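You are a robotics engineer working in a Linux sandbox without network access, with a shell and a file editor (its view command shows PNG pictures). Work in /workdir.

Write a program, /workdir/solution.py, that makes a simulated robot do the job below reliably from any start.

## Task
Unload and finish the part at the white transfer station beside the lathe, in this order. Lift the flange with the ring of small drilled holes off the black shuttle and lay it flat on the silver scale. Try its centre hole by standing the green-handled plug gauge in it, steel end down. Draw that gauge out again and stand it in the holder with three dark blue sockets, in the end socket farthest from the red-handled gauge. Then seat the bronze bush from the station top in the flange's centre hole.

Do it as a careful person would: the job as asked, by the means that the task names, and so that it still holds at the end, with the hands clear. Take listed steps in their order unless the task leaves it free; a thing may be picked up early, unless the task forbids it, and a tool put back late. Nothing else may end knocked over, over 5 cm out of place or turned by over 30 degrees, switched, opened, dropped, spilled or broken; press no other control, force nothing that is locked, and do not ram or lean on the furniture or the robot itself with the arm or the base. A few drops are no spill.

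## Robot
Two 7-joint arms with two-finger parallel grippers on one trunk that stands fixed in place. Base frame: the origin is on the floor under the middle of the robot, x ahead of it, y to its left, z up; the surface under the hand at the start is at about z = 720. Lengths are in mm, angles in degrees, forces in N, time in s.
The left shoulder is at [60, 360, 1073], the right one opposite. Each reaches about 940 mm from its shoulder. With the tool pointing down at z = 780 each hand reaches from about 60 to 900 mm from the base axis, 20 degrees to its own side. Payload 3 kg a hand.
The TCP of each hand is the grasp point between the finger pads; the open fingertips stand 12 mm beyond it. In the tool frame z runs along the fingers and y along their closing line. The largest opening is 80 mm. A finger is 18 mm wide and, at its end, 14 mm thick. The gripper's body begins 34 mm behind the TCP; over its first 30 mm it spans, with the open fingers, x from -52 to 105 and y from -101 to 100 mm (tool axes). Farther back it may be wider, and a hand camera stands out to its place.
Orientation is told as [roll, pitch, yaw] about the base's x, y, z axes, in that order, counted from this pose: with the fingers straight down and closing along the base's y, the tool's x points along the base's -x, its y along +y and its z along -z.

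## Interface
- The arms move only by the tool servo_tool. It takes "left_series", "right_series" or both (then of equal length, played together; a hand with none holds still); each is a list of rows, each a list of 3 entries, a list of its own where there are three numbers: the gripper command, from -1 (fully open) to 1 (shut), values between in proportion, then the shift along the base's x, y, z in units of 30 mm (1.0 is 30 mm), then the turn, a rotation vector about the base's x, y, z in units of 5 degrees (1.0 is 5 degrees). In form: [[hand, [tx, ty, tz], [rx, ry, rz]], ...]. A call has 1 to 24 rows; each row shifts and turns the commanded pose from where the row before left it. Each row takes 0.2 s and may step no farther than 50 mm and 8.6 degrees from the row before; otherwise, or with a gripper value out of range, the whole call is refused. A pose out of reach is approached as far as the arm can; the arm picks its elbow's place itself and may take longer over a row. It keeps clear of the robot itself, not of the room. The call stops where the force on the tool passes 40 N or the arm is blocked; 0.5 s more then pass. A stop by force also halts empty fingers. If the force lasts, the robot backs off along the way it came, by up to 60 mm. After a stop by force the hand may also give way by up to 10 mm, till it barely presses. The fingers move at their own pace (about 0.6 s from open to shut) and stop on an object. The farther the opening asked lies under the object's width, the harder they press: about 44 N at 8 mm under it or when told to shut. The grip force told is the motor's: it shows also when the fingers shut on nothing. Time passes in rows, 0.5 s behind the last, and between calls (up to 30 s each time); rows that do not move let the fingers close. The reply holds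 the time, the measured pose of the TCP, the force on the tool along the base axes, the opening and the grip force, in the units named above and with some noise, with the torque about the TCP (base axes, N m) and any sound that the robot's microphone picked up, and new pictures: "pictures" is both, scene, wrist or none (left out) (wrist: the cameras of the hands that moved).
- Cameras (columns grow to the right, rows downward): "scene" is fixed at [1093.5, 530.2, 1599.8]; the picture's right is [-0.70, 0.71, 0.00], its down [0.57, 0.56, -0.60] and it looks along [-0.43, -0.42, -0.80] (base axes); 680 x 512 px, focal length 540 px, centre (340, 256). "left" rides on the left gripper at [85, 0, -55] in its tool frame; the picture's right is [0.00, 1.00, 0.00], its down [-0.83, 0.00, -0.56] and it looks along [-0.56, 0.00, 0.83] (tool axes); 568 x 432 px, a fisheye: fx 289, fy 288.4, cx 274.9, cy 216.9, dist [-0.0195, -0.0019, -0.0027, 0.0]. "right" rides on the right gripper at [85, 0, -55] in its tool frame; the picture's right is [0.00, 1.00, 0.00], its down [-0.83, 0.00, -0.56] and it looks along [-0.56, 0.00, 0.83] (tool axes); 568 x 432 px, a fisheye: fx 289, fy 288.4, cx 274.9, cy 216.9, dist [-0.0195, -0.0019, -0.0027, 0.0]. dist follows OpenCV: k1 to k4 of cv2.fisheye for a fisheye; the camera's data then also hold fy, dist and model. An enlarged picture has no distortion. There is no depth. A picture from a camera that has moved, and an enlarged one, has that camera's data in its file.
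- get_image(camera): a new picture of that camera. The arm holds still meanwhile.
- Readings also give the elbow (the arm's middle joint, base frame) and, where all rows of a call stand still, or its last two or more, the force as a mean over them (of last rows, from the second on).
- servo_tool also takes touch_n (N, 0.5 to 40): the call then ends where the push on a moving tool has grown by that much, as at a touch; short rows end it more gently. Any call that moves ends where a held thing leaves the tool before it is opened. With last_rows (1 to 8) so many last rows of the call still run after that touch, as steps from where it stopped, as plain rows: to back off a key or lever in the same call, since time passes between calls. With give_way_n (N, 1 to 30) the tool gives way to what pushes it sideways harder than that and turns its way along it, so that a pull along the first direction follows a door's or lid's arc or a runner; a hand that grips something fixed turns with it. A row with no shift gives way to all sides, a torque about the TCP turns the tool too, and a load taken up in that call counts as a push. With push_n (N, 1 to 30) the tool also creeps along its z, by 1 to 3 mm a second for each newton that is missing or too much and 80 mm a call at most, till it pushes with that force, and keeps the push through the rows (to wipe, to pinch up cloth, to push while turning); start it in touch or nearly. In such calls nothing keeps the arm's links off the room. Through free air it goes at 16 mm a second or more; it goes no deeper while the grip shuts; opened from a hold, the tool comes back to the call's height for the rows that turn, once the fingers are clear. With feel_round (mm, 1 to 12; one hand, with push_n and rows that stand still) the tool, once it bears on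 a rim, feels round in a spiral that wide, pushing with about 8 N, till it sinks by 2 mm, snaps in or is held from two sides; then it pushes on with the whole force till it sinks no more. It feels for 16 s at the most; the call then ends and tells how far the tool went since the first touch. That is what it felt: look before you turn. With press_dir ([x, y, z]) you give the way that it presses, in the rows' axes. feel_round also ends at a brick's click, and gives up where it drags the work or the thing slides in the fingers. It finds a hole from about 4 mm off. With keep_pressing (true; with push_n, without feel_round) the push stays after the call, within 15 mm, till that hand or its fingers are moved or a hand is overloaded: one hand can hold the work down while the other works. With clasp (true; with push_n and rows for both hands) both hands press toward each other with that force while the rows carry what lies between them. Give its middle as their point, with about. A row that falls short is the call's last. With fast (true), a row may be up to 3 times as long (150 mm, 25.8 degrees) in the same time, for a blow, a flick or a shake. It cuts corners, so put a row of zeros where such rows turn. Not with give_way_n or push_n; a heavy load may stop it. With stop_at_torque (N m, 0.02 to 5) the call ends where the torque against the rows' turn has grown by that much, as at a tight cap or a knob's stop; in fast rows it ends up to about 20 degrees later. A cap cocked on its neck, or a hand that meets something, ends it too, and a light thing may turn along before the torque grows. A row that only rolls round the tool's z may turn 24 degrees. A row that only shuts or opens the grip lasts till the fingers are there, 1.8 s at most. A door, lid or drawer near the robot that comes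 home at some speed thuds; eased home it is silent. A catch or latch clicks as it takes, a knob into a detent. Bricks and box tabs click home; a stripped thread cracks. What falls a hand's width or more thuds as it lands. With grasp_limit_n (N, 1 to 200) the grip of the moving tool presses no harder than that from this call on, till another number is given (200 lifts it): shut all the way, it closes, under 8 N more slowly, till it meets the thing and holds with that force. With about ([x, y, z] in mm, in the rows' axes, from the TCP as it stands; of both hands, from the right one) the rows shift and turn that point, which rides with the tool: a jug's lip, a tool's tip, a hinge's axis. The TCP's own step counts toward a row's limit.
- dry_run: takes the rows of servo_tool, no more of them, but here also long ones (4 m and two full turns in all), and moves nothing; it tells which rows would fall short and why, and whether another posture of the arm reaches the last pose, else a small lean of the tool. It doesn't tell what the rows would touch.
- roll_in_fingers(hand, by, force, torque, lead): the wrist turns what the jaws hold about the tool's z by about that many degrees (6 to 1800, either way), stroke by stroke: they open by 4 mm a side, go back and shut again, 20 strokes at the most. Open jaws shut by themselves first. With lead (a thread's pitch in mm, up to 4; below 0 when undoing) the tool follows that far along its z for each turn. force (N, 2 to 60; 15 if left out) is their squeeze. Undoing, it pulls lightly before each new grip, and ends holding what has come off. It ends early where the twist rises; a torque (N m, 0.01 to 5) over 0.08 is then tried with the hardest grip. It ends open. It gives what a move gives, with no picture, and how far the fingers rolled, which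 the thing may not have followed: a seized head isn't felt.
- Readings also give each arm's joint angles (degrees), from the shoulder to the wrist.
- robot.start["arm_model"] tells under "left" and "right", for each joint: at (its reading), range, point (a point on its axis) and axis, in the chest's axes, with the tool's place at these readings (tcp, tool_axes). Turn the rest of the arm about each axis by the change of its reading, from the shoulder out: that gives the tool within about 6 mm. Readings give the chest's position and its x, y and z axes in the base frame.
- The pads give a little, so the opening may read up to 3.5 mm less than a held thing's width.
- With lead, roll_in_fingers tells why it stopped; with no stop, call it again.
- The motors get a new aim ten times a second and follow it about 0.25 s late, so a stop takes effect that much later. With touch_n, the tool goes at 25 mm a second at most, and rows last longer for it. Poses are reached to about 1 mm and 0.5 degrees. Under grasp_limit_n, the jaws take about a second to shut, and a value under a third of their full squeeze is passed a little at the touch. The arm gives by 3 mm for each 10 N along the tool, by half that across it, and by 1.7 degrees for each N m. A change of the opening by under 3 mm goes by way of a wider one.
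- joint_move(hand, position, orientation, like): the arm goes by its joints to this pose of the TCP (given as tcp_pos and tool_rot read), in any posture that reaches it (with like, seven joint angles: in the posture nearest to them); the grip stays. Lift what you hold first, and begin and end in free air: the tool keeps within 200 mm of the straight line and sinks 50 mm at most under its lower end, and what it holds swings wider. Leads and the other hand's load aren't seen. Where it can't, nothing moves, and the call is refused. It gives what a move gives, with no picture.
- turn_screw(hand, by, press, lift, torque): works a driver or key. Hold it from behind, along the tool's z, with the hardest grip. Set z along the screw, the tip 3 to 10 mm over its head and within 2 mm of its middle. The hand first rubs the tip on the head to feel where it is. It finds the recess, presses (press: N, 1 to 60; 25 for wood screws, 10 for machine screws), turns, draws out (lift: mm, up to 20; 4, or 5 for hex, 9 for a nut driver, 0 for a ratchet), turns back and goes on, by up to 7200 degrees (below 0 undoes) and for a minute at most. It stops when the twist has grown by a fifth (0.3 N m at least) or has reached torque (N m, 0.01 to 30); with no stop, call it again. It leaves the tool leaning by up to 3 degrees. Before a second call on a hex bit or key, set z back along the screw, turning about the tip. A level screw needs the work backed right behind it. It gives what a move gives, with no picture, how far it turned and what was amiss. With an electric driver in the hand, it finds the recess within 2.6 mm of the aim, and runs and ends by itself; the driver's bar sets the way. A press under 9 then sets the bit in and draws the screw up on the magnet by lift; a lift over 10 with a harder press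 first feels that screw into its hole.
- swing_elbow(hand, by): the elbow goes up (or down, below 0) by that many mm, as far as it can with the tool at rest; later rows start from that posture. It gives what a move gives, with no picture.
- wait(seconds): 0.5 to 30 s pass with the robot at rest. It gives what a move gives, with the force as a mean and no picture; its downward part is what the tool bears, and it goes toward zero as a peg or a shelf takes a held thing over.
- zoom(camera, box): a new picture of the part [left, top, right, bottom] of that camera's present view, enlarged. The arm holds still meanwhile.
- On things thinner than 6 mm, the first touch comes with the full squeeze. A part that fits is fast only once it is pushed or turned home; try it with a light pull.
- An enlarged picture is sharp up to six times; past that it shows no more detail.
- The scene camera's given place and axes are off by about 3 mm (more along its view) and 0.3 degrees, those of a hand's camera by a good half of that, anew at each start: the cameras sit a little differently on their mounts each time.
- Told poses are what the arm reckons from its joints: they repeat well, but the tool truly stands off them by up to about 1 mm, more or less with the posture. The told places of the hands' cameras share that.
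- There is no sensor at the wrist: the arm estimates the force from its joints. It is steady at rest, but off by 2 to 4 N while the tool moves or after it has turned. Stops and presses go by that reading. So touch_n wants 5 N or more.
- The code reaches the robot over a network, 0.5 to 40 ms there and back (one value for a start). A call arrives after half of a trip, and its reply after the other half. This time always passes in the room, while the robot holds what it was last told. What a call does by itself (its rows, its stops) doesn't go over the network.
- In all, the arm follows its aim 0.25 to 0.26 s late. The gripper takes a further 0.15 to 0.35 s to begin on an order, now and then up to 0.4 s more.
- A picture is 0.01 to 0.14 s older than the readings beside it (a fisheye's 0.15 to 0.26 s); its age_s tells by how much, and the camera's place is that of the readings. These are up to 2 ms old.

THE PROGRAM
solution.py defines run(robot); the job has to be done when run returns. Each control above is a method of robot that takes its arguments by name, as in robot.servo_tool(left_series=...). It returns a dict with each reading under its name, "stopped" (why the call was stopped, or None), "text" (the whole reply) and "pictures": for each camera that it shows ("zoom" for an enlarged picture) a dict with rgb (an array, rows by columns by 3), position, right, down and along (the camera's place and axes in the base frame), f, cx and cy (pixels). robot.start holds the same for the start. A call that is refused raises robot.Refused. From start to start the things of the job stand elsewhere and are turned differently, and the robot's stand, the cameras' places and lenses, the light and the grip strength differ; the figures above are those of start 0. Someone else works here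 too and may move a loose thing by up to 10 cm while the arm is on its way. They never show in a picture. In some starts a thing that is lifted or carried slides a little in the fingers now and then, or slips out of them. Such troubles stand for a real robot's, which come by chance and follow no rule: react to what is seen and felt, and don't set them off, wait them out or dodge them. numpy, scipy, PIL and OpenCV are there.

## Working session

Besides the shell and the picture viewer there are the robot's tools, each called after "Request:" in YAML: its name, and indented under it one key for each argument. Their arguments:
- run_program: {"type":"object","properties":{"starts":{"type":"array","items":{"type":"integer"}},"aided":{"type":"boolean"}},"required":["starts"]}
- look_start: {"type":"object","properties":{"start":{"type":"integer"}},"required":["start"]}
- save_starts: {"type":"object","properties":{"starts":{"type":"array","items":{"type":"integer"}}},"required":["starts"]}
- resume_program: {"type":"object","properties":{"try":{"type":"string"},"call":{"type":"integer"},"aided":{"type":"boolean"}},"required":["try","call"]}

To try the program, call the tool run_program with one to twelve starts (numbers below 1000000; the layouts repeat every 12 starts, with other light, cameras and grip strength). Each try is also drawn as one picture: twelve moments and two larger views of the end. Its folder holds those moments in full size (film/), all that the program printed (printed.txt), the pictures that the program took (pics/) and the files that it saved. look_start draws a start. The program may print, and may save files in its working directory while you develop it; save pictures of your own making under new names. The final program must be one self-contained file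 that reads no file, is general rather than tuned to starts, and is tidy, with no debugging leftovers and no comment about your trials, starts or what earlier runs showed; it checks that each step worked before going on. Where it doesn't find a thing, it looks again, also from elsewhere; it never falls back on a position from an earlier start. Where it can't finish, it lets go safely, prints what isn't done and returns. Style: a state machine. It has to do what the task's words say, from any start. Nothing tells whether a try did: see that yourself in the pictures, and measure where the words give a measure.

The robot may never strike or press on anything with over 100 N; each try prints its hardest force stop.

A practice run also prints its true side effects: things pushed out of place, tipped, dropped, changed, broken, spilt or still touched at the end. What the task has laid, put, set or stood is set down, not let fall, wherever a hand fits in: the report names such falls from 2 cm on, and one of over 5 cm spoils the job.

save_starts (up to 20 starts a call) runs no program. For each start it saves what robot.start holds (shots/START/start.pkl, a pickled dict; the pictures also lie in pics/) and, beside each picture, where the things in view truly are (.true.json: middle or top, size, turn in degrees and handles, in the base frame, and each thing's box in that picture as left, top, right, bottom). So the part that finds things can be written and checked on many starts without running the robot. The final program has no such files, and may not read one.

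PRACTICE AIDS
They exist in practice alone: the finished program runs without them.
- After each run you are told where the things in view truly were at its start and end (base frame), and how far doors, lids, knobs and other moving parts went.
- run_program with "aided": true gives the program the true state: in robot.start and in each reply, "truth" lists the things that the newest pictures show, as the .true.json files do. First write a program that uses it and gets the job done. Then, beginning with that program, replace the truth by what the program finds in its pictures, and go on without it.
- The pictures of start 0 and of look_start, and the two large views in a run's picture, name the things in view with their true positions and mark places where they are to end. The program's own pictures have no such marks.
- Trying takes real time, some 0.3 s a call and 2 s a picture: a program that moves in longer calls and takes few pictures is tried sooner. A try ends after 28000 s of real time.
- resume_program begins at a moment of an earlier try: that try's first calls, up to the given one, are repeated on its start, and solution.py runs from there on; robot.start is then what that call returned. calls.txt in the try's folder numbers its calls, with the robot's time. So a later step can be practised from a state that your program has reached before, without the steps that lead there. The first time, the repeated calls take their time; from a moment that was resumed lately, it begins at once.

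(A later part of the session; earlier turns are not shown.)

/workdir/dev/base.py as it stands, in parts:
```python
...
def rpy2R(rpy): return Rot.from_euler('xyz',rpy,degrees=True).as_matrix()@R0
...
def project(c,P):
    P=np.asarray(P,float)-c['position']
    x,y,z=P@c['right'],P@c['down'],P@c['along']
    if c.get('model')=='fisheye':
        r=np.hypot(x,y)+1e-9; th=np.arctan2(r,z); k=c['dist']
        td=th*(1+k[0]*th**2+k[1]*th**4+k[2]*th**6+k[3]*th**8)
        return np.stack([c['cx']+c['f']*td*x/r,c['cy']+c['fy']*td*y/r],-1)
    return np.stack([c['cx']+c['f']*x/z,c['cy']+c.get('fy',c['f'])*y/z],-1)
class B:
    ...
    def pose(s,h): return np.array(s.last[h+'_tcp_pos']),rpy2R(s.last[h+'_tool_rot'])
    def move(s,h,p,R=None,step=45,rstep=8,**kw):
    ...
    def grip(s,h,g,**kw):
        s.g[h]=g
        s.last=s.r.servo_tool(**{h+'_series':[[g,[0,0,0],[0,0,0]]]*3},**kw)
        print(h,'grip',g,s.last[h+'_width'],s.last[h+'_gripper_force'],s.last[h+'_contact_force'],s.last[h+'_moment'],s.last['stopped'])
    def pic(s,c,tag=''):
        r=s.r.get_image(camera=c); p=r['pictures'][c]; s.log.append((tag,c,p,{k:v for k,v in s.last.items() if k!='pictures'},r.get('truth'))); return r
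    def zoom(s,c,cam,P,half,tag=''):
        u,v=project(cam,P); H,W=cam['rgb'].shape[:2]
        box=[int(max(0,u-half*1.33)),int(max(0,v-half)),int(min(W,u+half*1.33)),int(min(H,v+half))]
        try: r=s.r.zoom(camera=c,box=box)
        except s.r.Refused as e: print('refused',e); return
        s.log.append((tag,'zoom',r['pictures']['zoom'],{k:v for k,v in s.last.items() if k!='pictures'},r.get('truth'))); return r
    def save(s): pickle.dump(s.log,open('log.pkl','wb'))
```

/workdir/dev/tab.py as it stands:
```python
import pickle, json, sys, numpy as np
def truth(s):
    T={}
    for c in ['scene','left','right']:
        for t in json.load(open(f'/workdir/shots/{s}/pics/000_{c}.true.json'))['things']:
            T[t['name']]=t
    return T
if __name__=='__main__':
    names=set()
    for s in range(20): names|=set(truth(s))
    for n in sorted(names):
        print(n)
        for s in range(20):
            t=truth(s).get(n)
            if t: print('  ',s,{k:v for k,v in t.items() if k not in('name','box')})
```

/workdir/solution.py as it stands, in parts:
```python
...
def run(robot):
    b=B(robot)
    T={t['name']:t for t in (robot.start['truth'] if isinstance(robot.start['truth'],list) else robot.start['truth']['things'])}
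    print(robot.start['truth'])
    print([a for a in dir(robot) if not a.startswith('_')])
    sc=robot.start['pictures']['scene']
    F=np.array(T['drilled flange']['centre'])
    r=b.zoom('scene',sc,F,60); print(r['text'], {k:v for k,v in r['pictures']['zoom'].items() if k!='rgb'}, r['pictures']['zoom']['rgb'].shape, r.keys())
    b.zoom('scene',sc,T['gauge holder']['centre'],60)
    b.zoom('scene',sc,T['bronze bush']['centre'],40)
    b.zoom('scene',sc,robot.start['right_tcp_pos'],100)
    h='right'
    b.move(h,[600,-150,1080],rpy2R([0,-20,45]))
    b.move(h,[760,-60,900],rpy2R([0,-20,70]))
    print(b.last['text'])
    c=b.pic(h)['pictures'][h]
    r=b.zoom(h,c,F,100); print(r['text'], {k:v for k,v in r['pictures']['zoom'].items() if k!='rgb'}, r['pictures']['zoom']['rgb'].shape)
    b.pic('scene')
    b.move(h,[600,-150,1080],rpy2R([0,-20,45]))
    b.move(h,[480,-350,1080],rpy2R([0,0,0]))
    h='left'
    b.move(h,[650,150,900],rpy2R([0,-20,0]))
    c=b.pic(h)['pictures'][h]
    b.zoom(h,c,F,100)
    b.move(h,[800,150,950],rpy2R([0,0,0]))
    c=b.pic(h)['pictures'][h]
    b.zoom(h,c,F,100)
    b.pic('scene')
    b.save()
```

```bash
cd /workdir; ls -R runs/002_start8; cat runs/002_start8/calls.txt; cat > dev/mont.py <<'E'
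import sys, cv2, numpy as np
def mont(files,out,cols=3,W=660,H=500):
    ims=[]
    for f in files:
        im=cv2.imread(f) if isinstance(f,str) else f
        s=min(W/im.shape[1],H/im.shape[0]); im=cv2.resize(im,None,fx=s,fy=s,interpolation=cv2.INTER_AREA if s<1 else cv2.INTER_CUBIC)
        c=np.zeros((H,W,3),np.uint8); c[:min(H,im.shape[0]),:min(W,im.shape[1])]=im[:H,:W]
        if isinstance(f,str): cv2.putText(c,'/'.join(f.split('/')[-3::2]),(5,18),0,0.55,(0,255,255),1)
        ims.append(c)
    while len(ims)%cols: ims.append(np.zeros((H,W,3),np.uint8))
    cv2.imwrite(out,np.vstack([np.hstack(ims[i:i+cols]) for i in range(0,len(ims),cols)]))
if __name__=='__main__':
    cols=int(sys.argv[2]); W=min(760,1980//cols)
    mont(sys.argv[3:],sys.argv[1],cols,W,int(W*0.76))
E
python3 dev/mont.py dev/a.png 3 $(ls runs/002_start8/pics/*zoom.png)
```

```text
runs/002_start8:
calls.txt
film
film.png
log.pkl
pics
printed.txt
solution.py

runs/002_start8/film:
00_0s.png
01_0s.png
02_4s.png
03_4s.png
04_4s.png
05_10s.png
06_10s.png
07_13s.png
08_13s.png
09_13s.png
10_13s.png
11_13s.png

runs/002_start8/pics:
000_left.json
000_left.png
000_right.json
000_right.png
000_scene.json
000_scene.png
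001_zoom.json
001_zoom.png
002_zoom.json
002_zoom.png
003_zoom.json
003_zoom.png
004_zoom.json
004_zoom.png
007_right.json
007_right.png
008_zoom.json
008_zoom.png
009_scene.json
009_scene.png
014_left.json
014_left.png
015_zoom.json
015_zoom.png
017_left.json
017_left.png
018_zoom.json
018_zoom.png
019_scene.json
019_scene.png
1 0.1 s zoom
2 0.1 s zoom
3 0.1 s zoom
4 0.1 s zoom
5 2.2 s servo_tool
6 4.0 s servo_tool
7 4.0 s get_image
8 4.0 s zoom
9 4.1 s get_image
10 6.0 s servo_tool
11 7.9 s servo_tool
12 10.3 s servo_tool
13 10.3 s get_image
14 10.3 s zoom
15 12.5 s servo_tool
16 12.5 s get_image
17 12.5 s zoom
18 12.6 s get_image
```

View /workdir/dev/a.png

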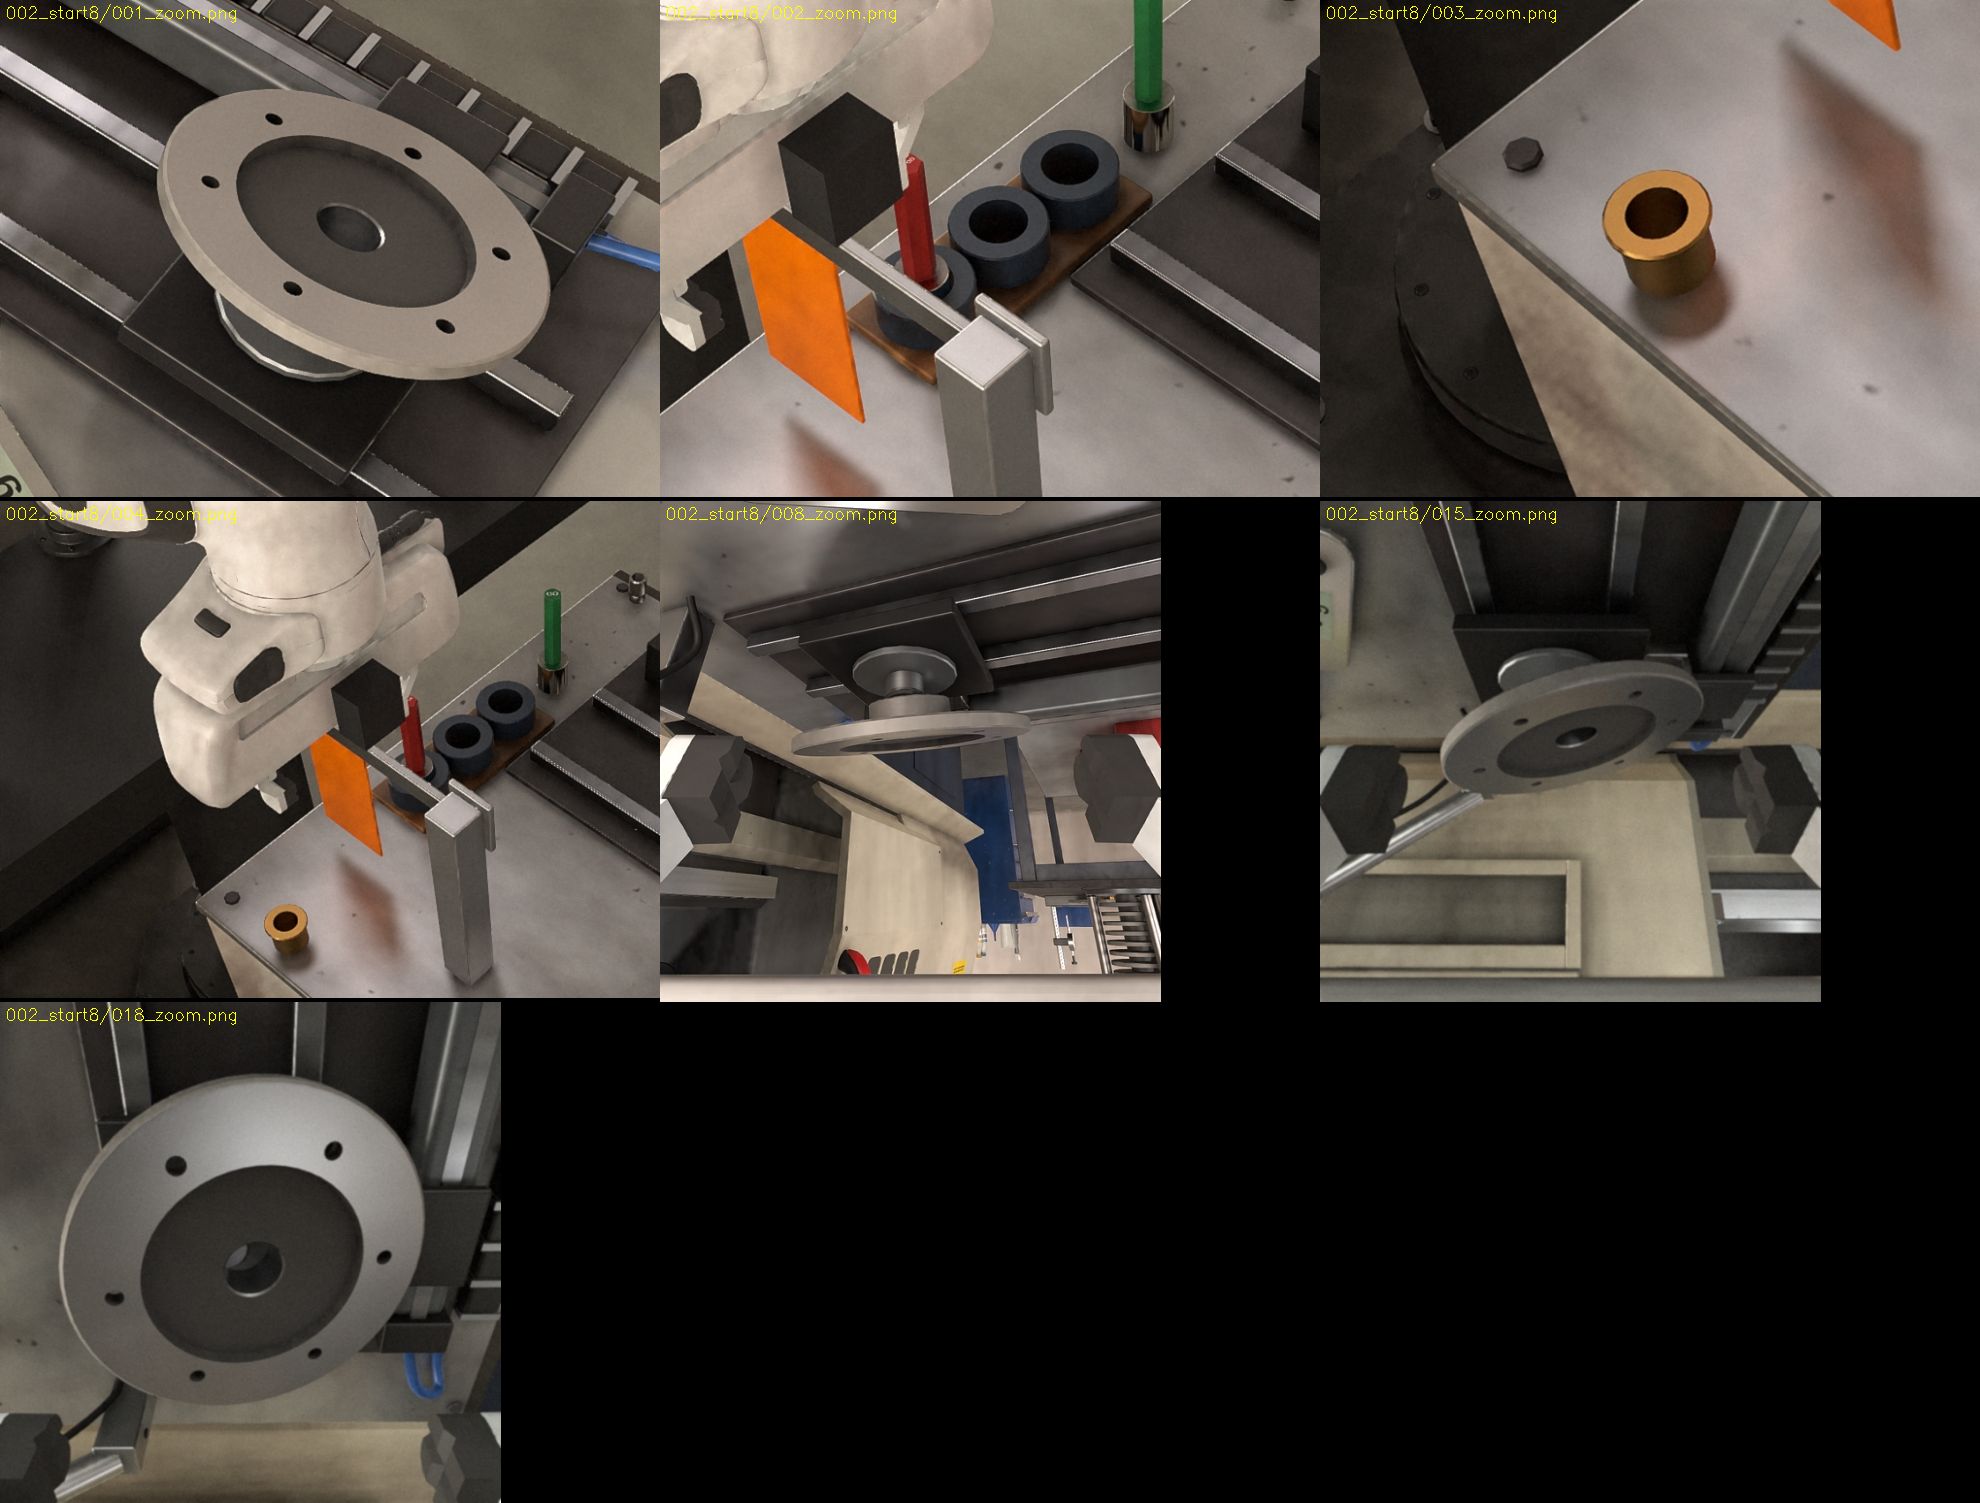

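```bash
cd /workdir; python3 -c "
import cv2,numpy as np
p='runs/002_start8/pics/'
a=cv2.imread(p+'008_zoom.png')[100:320,130:440]; a=cv2.resize(a,None,fx=3.2,fy=3.2,interpolation=cv2.INTER_CUBIC)
b=cv2.imread(p+'018_zoom.png')[200:420,130:440]; b=cv2.resize(b,None,fx=3.2,fy=3.2,interpolation=cv2.INTER_CUBIC)
t=np.hstack([a,b]); t=(255*(t/255.)**0.6).astype(np.uint8)
c=cv2.resize(cv2.imread(p+'009_scene.png'),(992,747)); d=cv2.resize(cv2.imread(p+'017_left.png'),(992,747))
cv2.imwrite('dev/a.png',np.vstack([t,np.hstack([c,d])]))
"
```

```text
(no output)
```

View /workdir/dev/a.png

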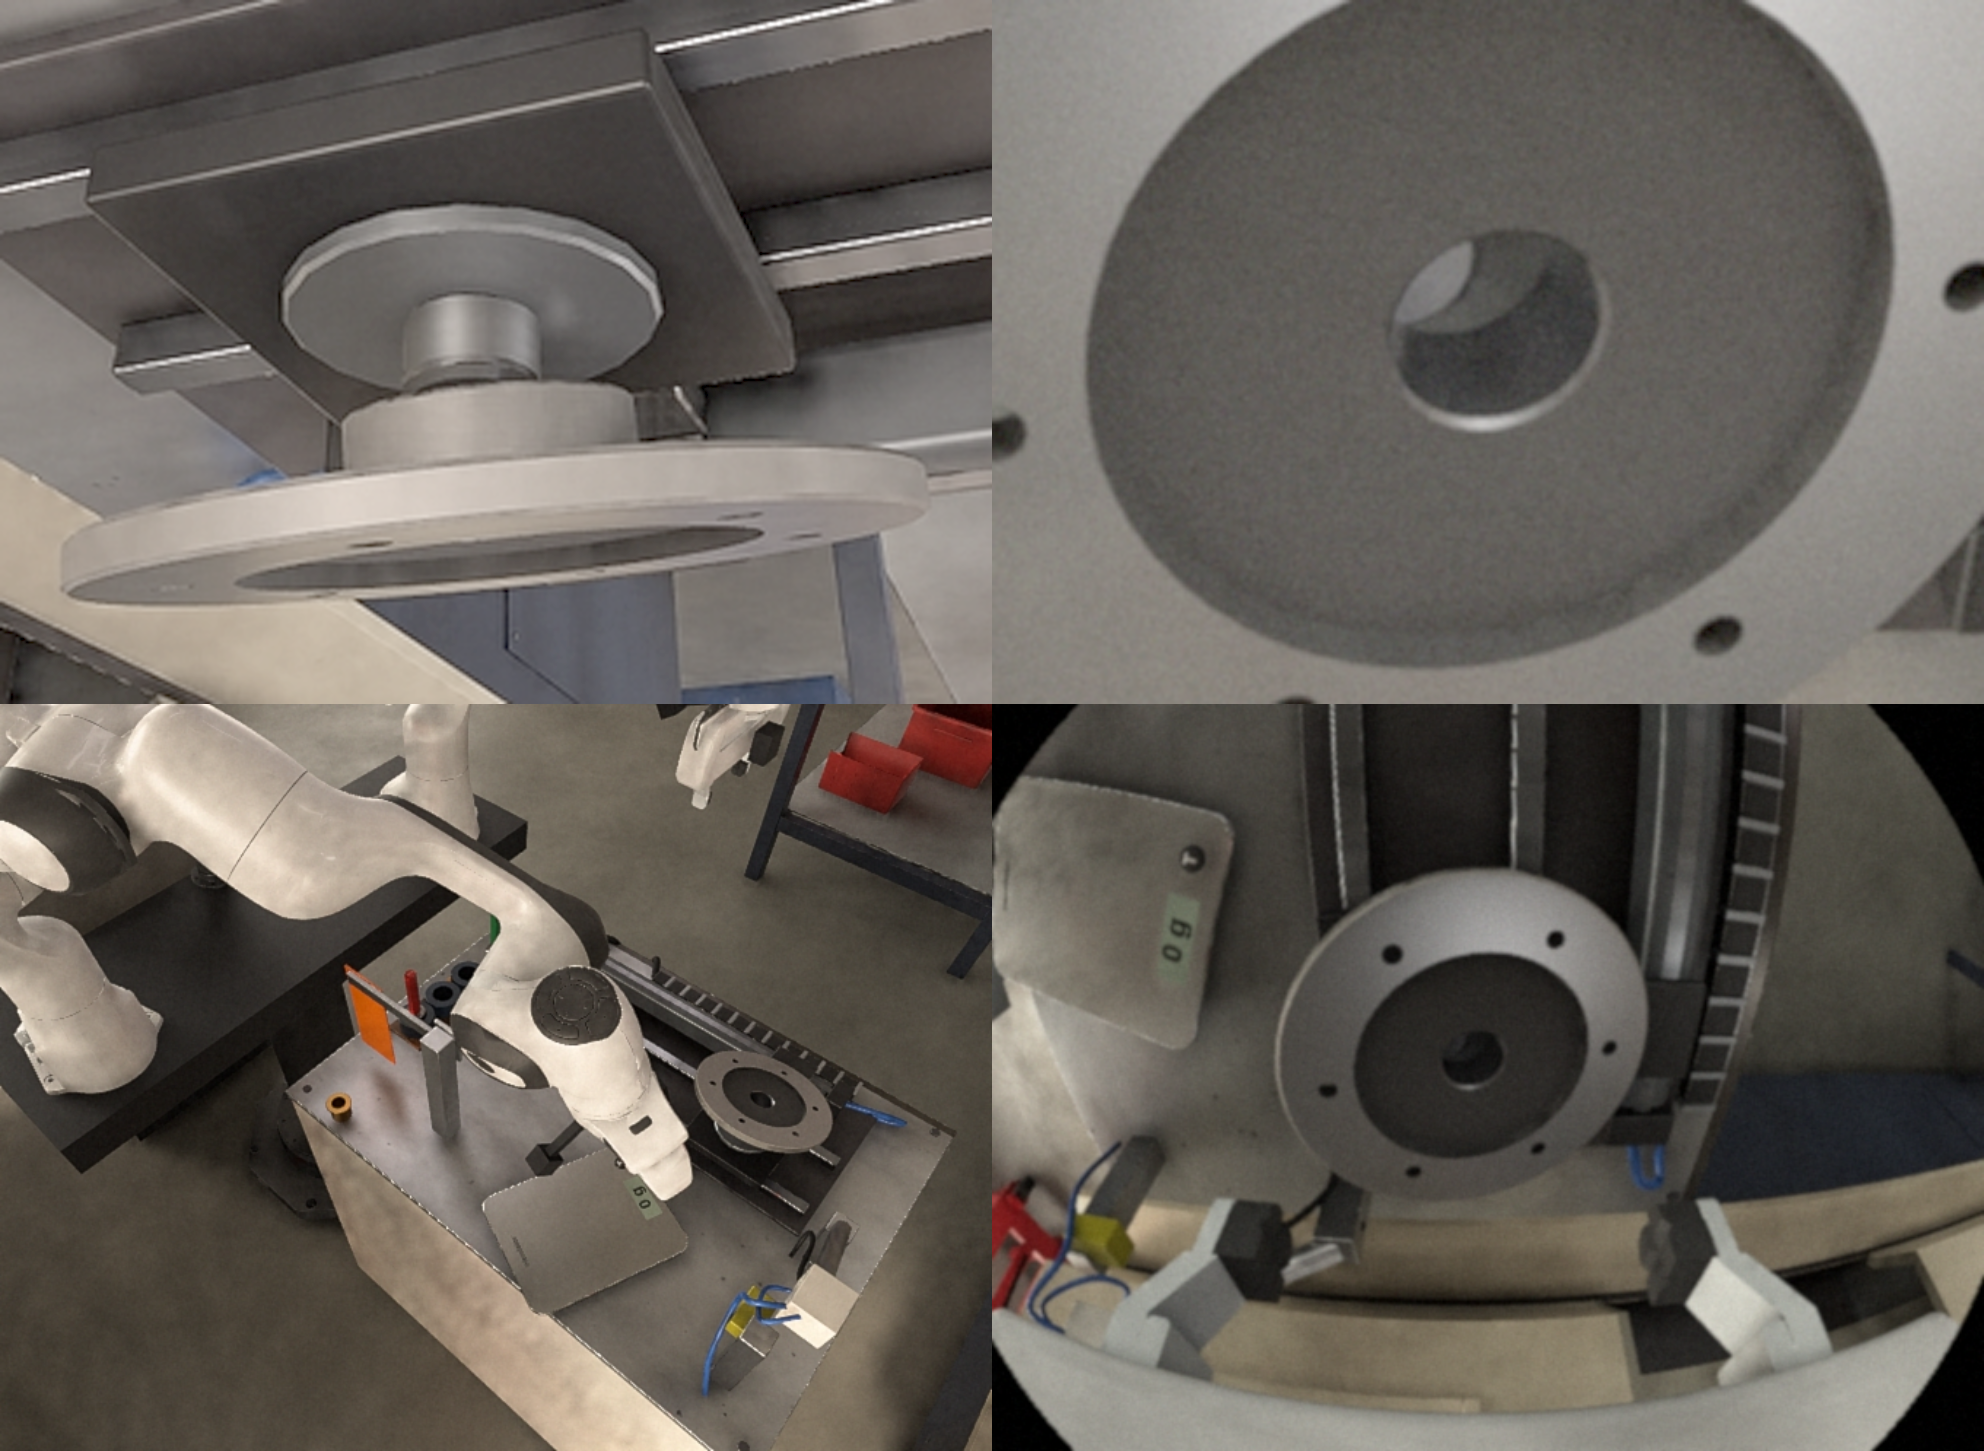

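```bash
cd /workdir; cat > dev/geo.py <<'E'
import sys; sys.path.insert(0,'/workdir/dev')
from base import *
from tab import truth
from mont import mont
import json
def loadpic(path):
    c=json.load(open(path.replace('.png','.json')))
    c={k:(np.array(v) if isinstance(v,list) else v) for k,v in c.items()}
    c['rgb']=cv2.imread(path)[:,:,::-1].copy(); return c
def ray(c,uv):
    uv=np.asarray(uv,float); x=(uv[...,0]-c['cx'])/c['f']; y=(uv[...,1]-c['cy'])/c.get('fy',c['f'])
    if c.get('model')=='fisheye':
        td=np.hypot(x,y)+1e-12; th=td.copy(); k=c['dist']
        for _ in range(10): th=td/(1+k[0]*th**2+k[1]*th**4+k[2]*th**6+k[3]*th**8)
        x,y,z=np.sin(th)*x/td,np.sin(th)*y/td,np.cos(th)
    else: z=np.ones_like(x)
    d=x[...,None]*c['right']+y[...,None]*c['down']+z[...,None]*c['along']
    return d/np.linalg.norm(d,axis=-1,keepdims=True)
def onplane(c,uv,p,n=(0,0,1)):
    n=np.array(n,float); p=np.array([0,0,p]) if np.isscalar(p) else np.array(p)
    d=ray(c,uv); t=((p-c['position'])@n)/(d@n); return c['position']+t[...,None]*d
def tri(obs):
    A=np.zeros((3,3));b=np.zeros(3)
    for c,uv in obs:
        d=ray(c,uv);M=np.eye(3)-np.outer(d,d);A+=M;b+=M@c['position']
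    P=np.linalg.solve(A,b); return P.round(1),[np.round(project(c,P)-uv,1) for c,uv in obs]
def circ(c,n,r,N=90):
    n=np.array(n,float);n/=np.linalg.norm(n);a=np.cross(n,[1,0.01,0]);a/=np.linalg.norm(a);b=np.cross(n,a)
    t=np.linspace(0,2*np.pi,N,endpoint=False)[:,None]; return np.array(c)+r*(np.cos(t)*a+np.sin(t)*b)
def big(c,s=2,g=0.7):
    im=cv2.resize(c['rgb'][:,:,::-1],None,fx=s,fy=s,interpolation=cv2.INTER_CUBIC); return (255*(im/255.)**g).astype(np.uint8)
def dots(im,c,P,s=2,col=(0,255,0)):
    for u,v in project(c,P): 
        if abs(u)<5000 and abs(v)<5000: cv2.circle(im,(int((u*s)*8),int((v*s)*8)),8,col,-1,cv2.LINE_AA,3)
def station_cam(c,s):
    T=truth(s); f=T['drilled flange']; a=np.radians(f['yaw']+90); R=Rot.from_rotvec([0,0,a]).as_matrix()
    o=np.array(f['centre'])+R@[0,1,0]; o[2]=0
    c=dict(c); c['position']=R.T@(c['position']-o)
    for k in['right','down','along']: c[k]=R.T@c[k]
    return c
E
cat > dev/t1.py <<'E'
from geo import *
p='/workdir/runs/002_start8/pics/'
n=np.array([0,np.sin(np.radians(15)),np.cos(np.radians(15))]); F=np.array([840,149,798.])
ims=[]
for f in ['001_zoom','008_zoom','015_zoom','018_zoom']:
    c=loadpic(p+f+'.png'); im=big(c)
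    for r,h in [(90,16),(90,6),(56,16),(56,8),(15,8),(32,-16)]: dots(im,c,circ(F+h*n,n,r))
    ims.append(im)
mont(ims,'/workdir/dev/a.png',2,990,900)
E
cd dev; python3 t1.py; cat > t2.py <<'E'
from geo import *
ims=[]
for s in [3,4,9,10,13,14]:
    c=station_cam(loadpic(f'/workdir/shots/{s}/pics/000_scene.png'),s)
    X,Y=np.meshgrid(np.arange(-650,340),np.arange(300,-500,-1)); P=np.stack([X,Y,X*0+720],-1)
    uv=project(c,P).astype(np.float32)-0.5
    im=cv2.remap(c['rgb'][:,:,::-1],uv[...,0],uv[...,1],cv2.INTER_CUBIC); im=(255*(im/255.)**0.7).astype(np.uint8)
    for x in range(-600,301,100):
        for y in range(-400,301,100): cv2.drawMarker(im,(x+650,300-y),(0,255,255),0,7)
        cv2.putText(im,str(x),(x+635,790),0,0.5,(0,255,255))
    for y in range(-400,301,100): cv2.putText(im,str(y),(0,305-y),0,0.5,(0,255,255))
    ims.append(im)
mont(ims[:4],'b.png',2,990,800)
E
python3 t2.py
```

```text
(no output)
```

View /workdir/dev/a.png

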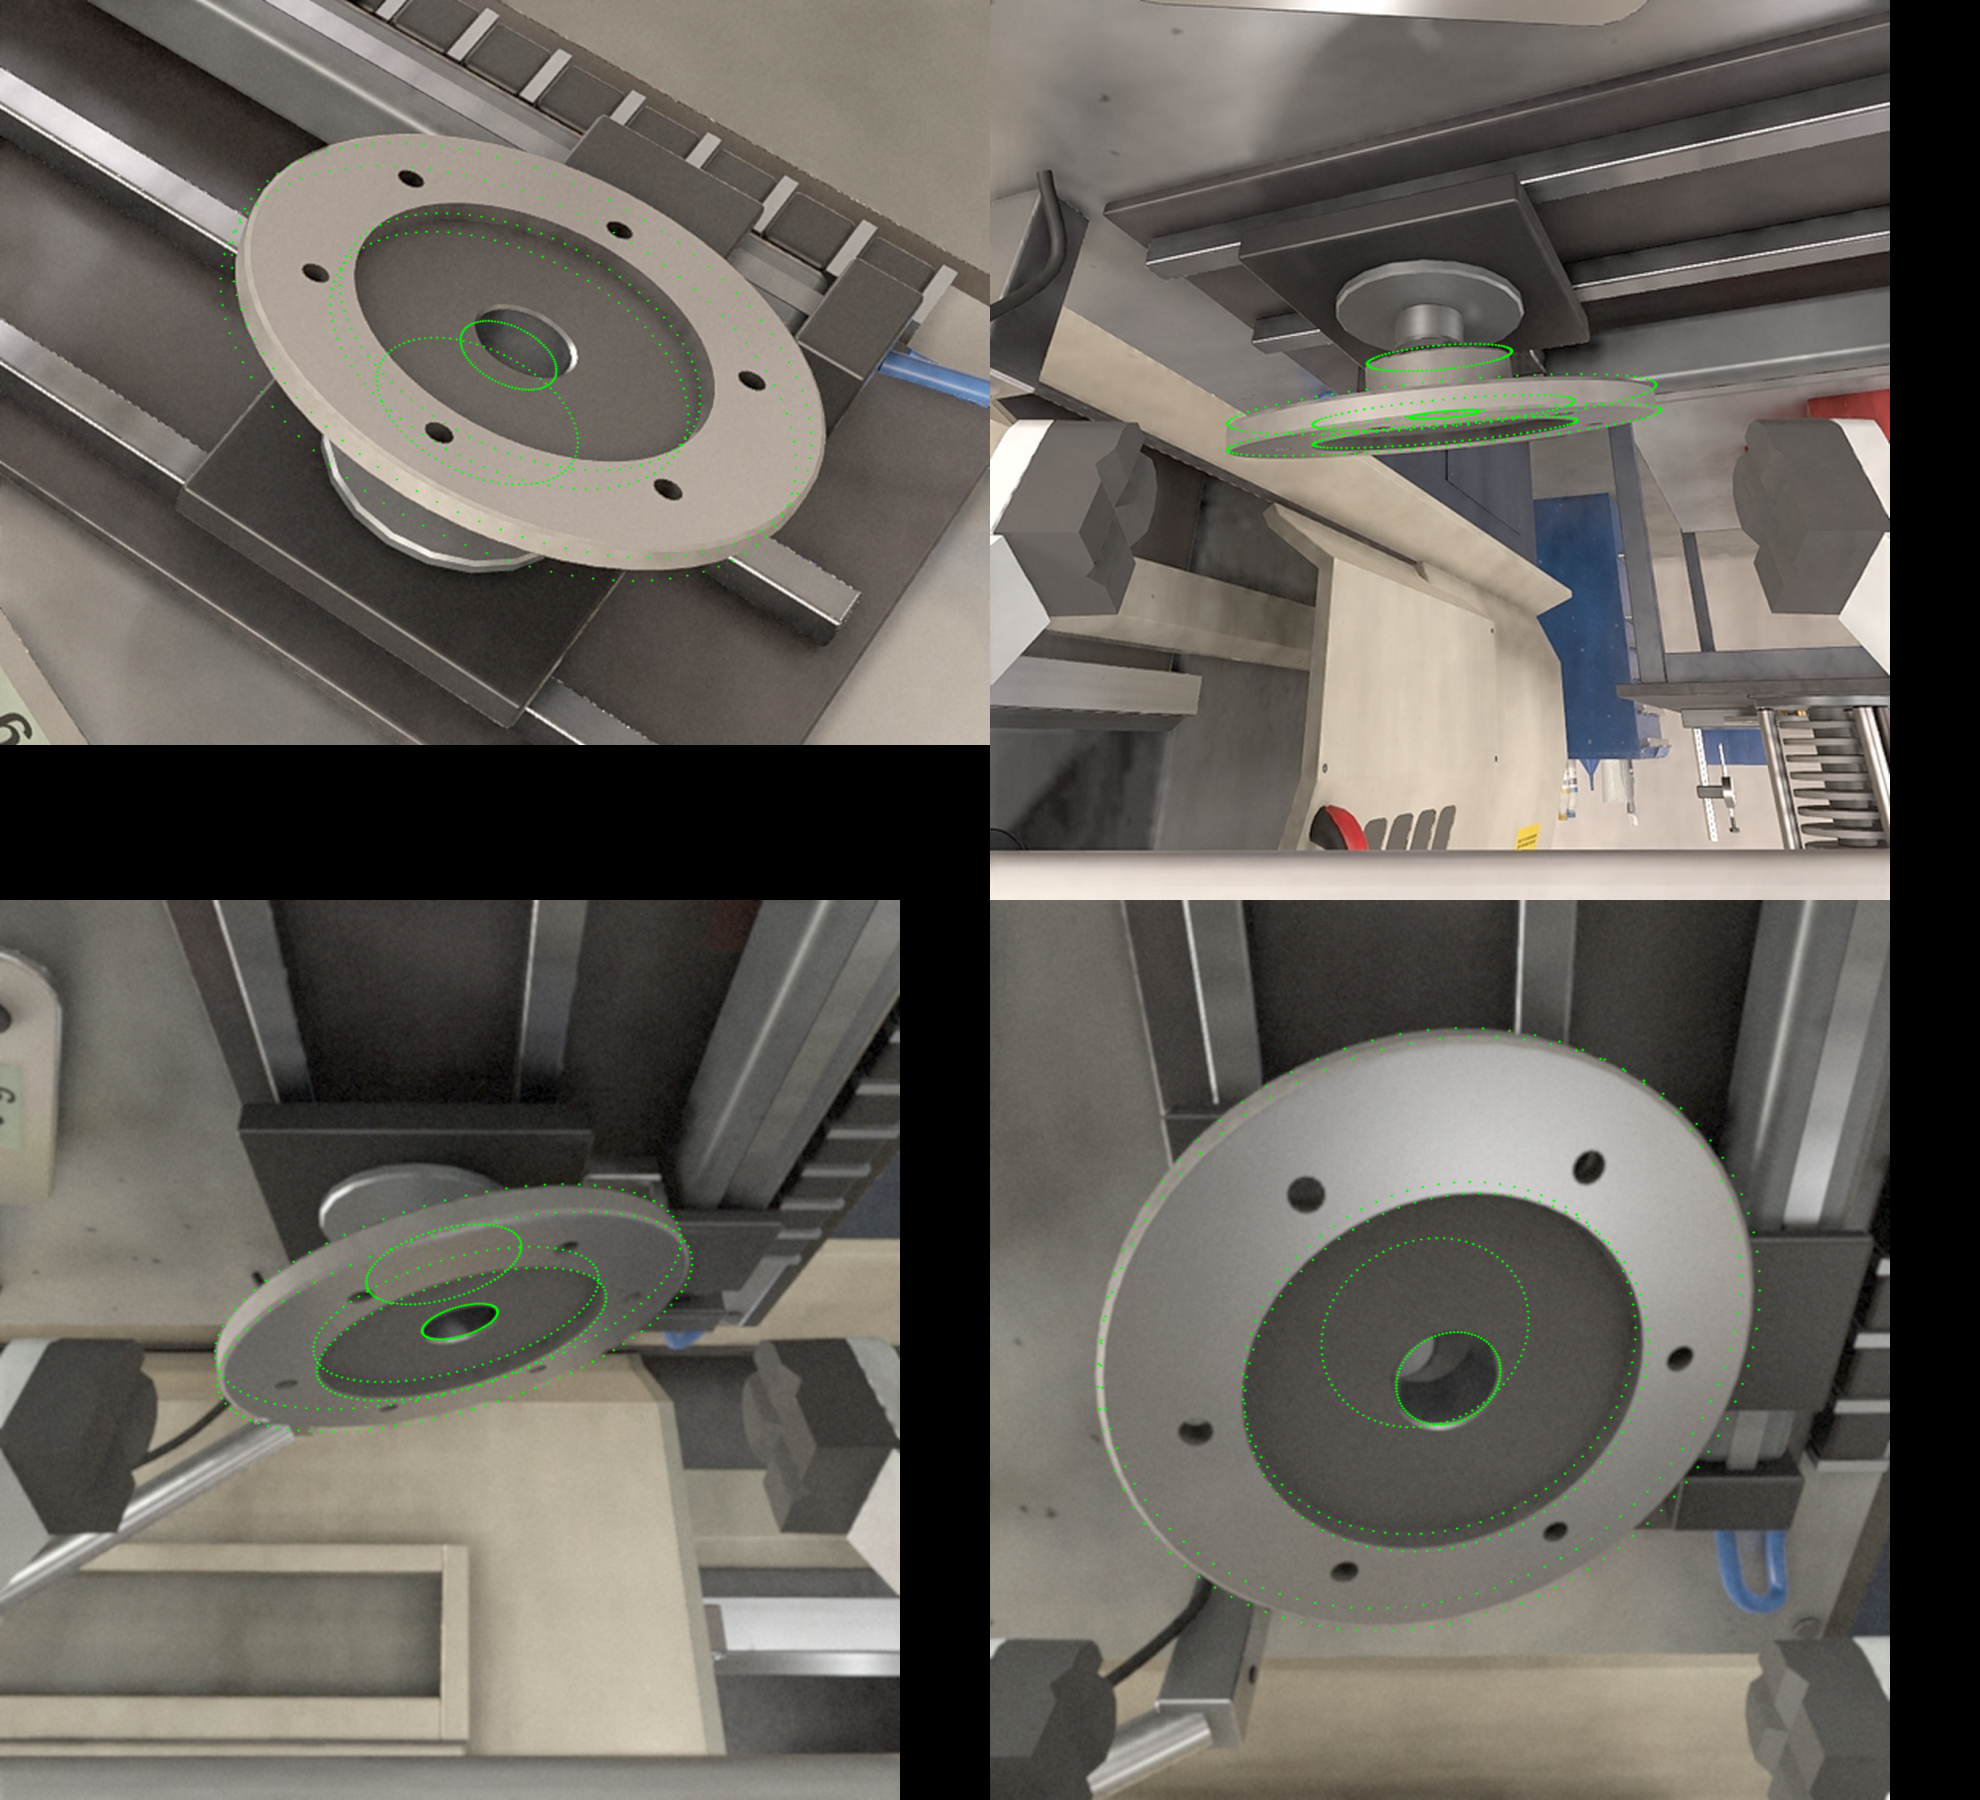

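View /workdir/dev/b.png

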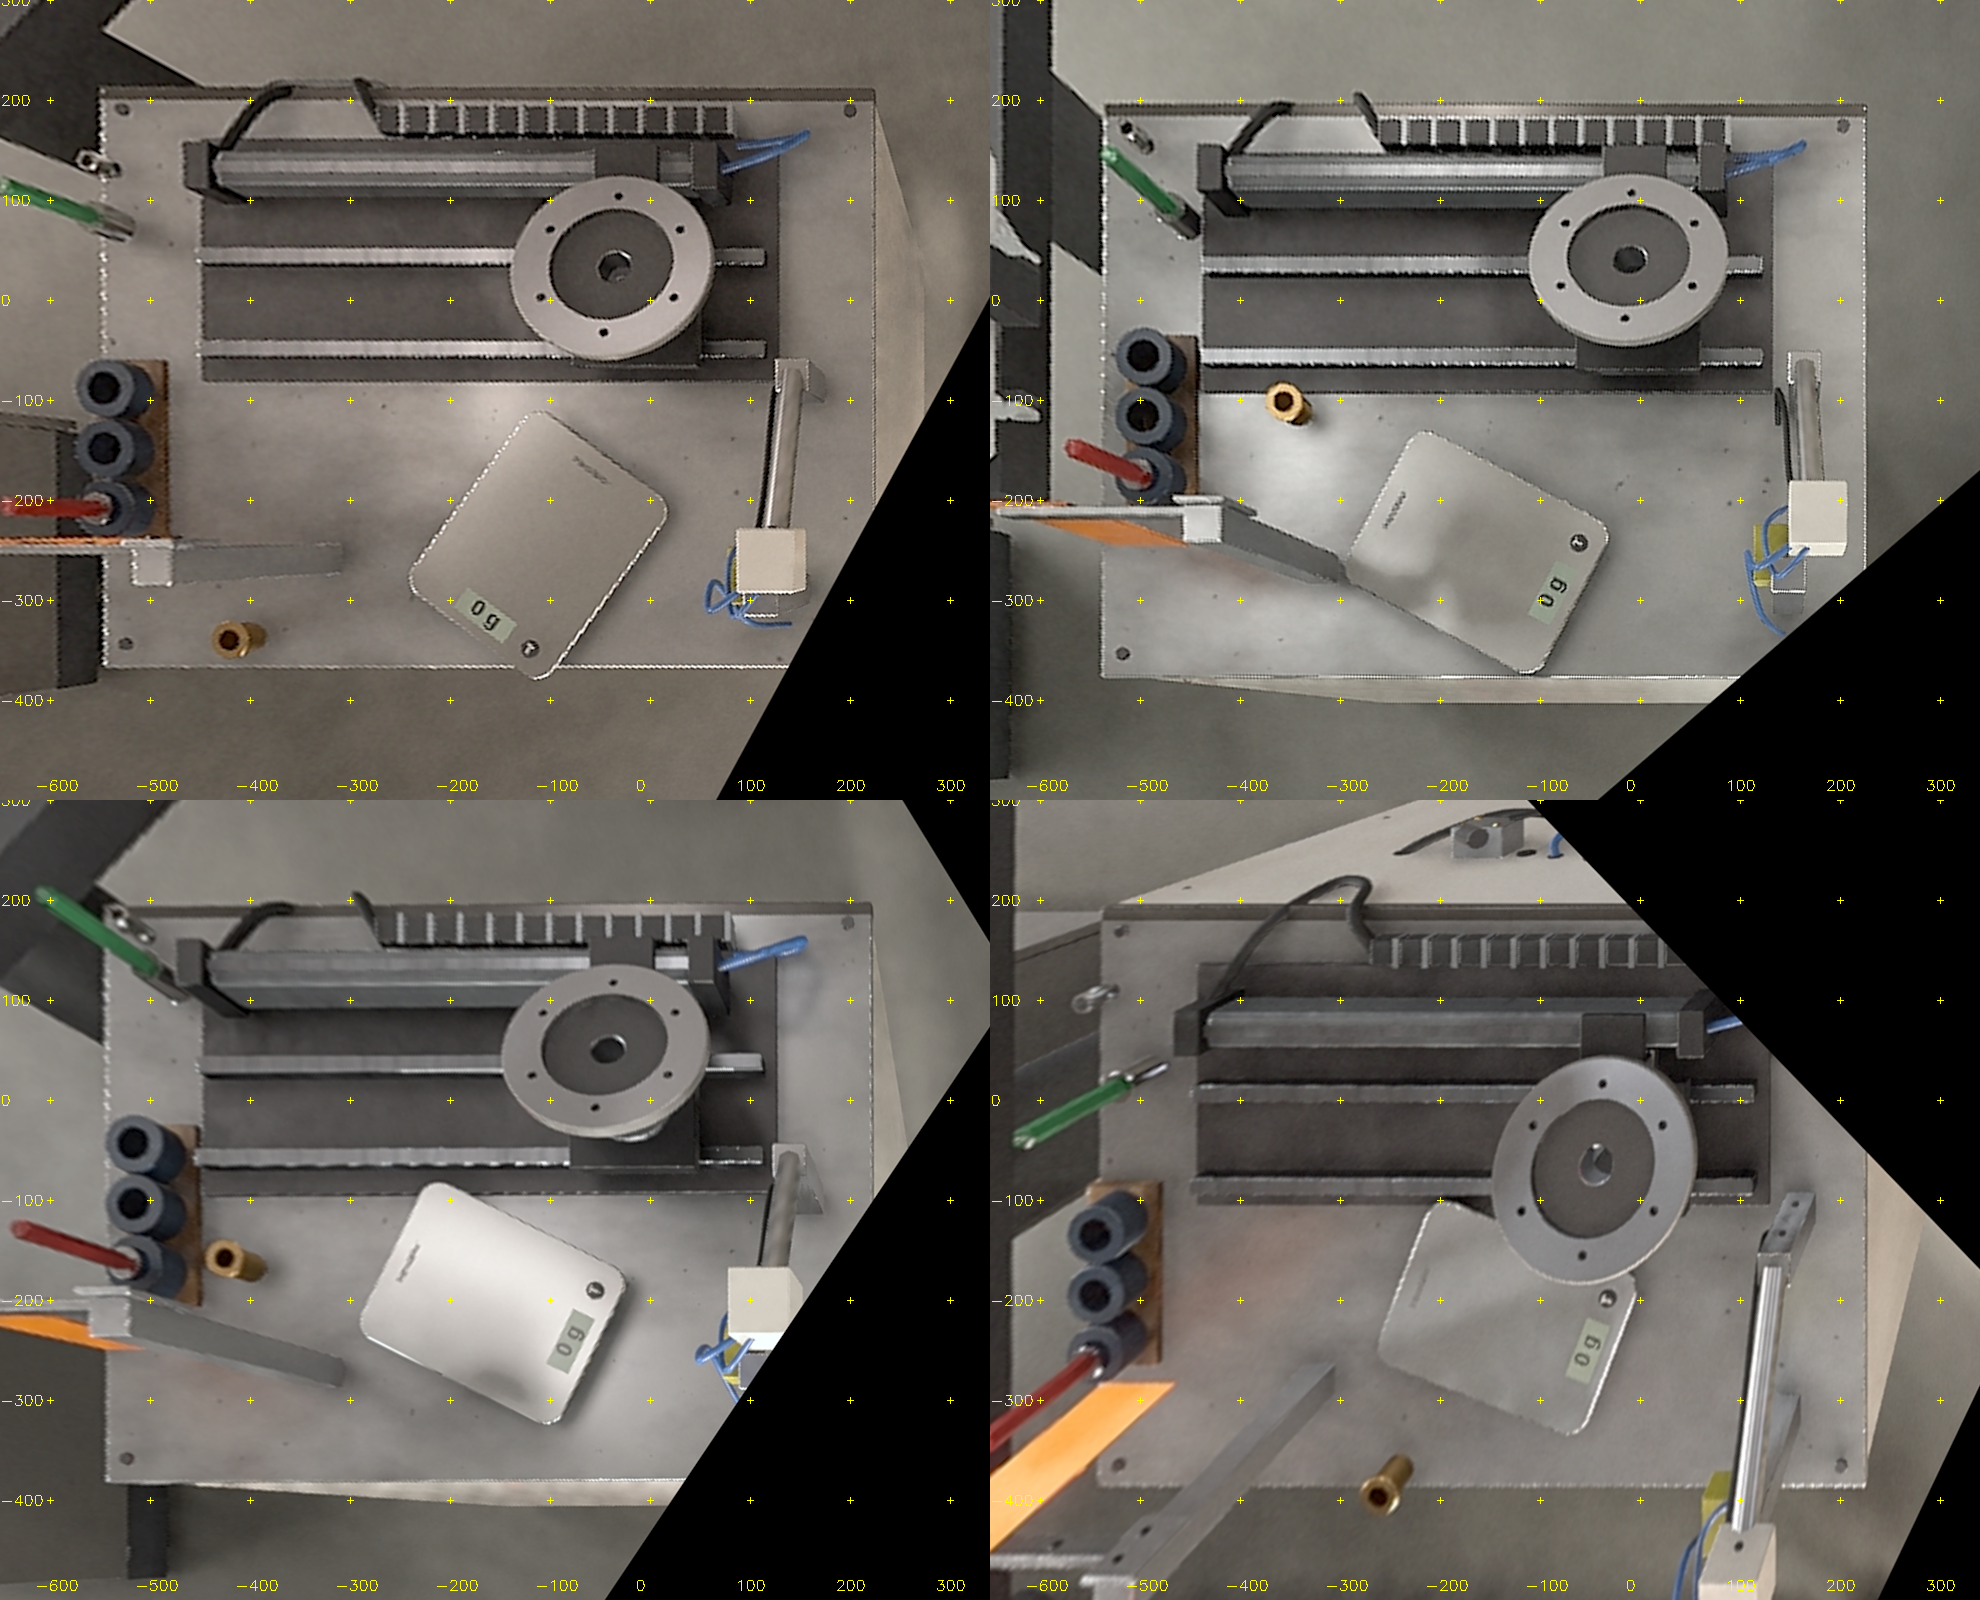

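```bash
cd /workdir/dev; cat > t3.py <<'E'
from geo import *
C={s:station_cam(loadpic(f'/workdir/shots/{s}/pics/000_scene.png'),s) for s in [3,4,9,10]}
off={3:(0,0),4:(990,0),9:(0,800),10:(990,800)}
def T(name,**kw):
    obs=[]
    for k,(u,v) in kw.items():
        s=int(k[1:]); P=[u-off[s][0]-650,300-(v-off[s][1]),720]; obs.append((C[s],project(C[s],P)))
    print(name,*tri(obs))
T('post top',s3=(152,565),s4=(1203,524),s9=(110,1315))
T('block top',s3=(772,560),s4=(1818,510),s9=(760,1297))
T('small post top',s3=(792,375),s4=(1804,368),s9=(789,1160),s10=(1773,1248))
T('cyl cap near',s3=(198,163),s4=(1210,166),s9=(190,960),s10=(1187,1032))
T('cable top',s3=(365,82),s4=(1360,97),s9=(360,897),s10=(1355,890))
E
python3 t3.py; cd ..; cat dev/base.py > solution.py; cat >> solution.py <<'E'
def run(robot):
    b=B(robot)
    T={t['name']:t for t in robot.start['truth']}
    sc=robot.start['pictures']['scene']
    F=np.array(T['drilled flange']['centre']); a=T['drilled flange']['yaw']+90
    Rs=Rot.from_euler('z',a,degrees=True).as_matrix()
    Rt=Rs@Rot.from_euler('x',-15,degrees=True).as_matrix()@Rs.T
    n=Rt[:,2]
    h='left'
    yaw=60
    Rg=Rt@rpy2R([0,0,yaw])
    rad=-Rg[:,1]
    G=F+rad*72.5+n*(9+12)
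    b.grip(h,-0.3)
    b.move(h,G+n*100,Rg)
    b.move(h,G+n*20,Rg)
    b.move(h,G+n*20,Rg)
    b.pic(h)
    b.move(h,G-n*6,Rg,step=3,touch_n=6)
    print('touch at', (b.pose(h)[0]-F)@n)
    print(b.last['text'])
    b.last=robot.wait(seconds=0.5); print(b.last['left_contact_force'],(b.pose(h)[0]-F)@n)
    b.zoom('scene',sc,F,70)
    b.grip(h,1)
    b.grip(h,1)
    c=b.pic(h)['pictures'][h]
    b.zoom(h,c,b.pose(h)[0],80)
    p=b.pose(h)[0]
    for k in [5,10,20,40]:
        b.move(h,p+n*k,Rg,step=5)
        b.last=robot.wait(seconds=0.5); print(b.last['left_contact_force'],b.last['left_moment'])
        r=b.zoom('scene',sc,F,70); print([t for t in r['truth'] if t['name']=='drilled flange'])
    c=b.pic(h)['pictures'][h]
    b.save()
E
```

```text
post top [-326.5 -265.   910.7] [array([-2.2,  2.1]), array([-1.3, -2.7]), array([3.1, 0.5])]
block top [ 168.3 -257.6  921.9] [array([-2.1, -0.5]), array([-0.7, -1.7]), array([3.2, 2.9])]
small post top [158.5 -93.1 793.7] [array([-2.7,  1.7]), array([-0.7, -2.9]), array([2.5, 0.6]), array([-0.5,  0.9])]
cyl cap near [-396.   100.8  782.1] [array([-3.5,  2.8]), array([ 0.1, -1.8]), array([ 3. , -0.5]), array([ 1.6, -0.2])]
cable top [-286.7  210.   717. ] [array([-3.1,  1.4]), array([-0.5, -2.2]), array([3.2, 0.6]), array([0.3, 0.5])]
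```

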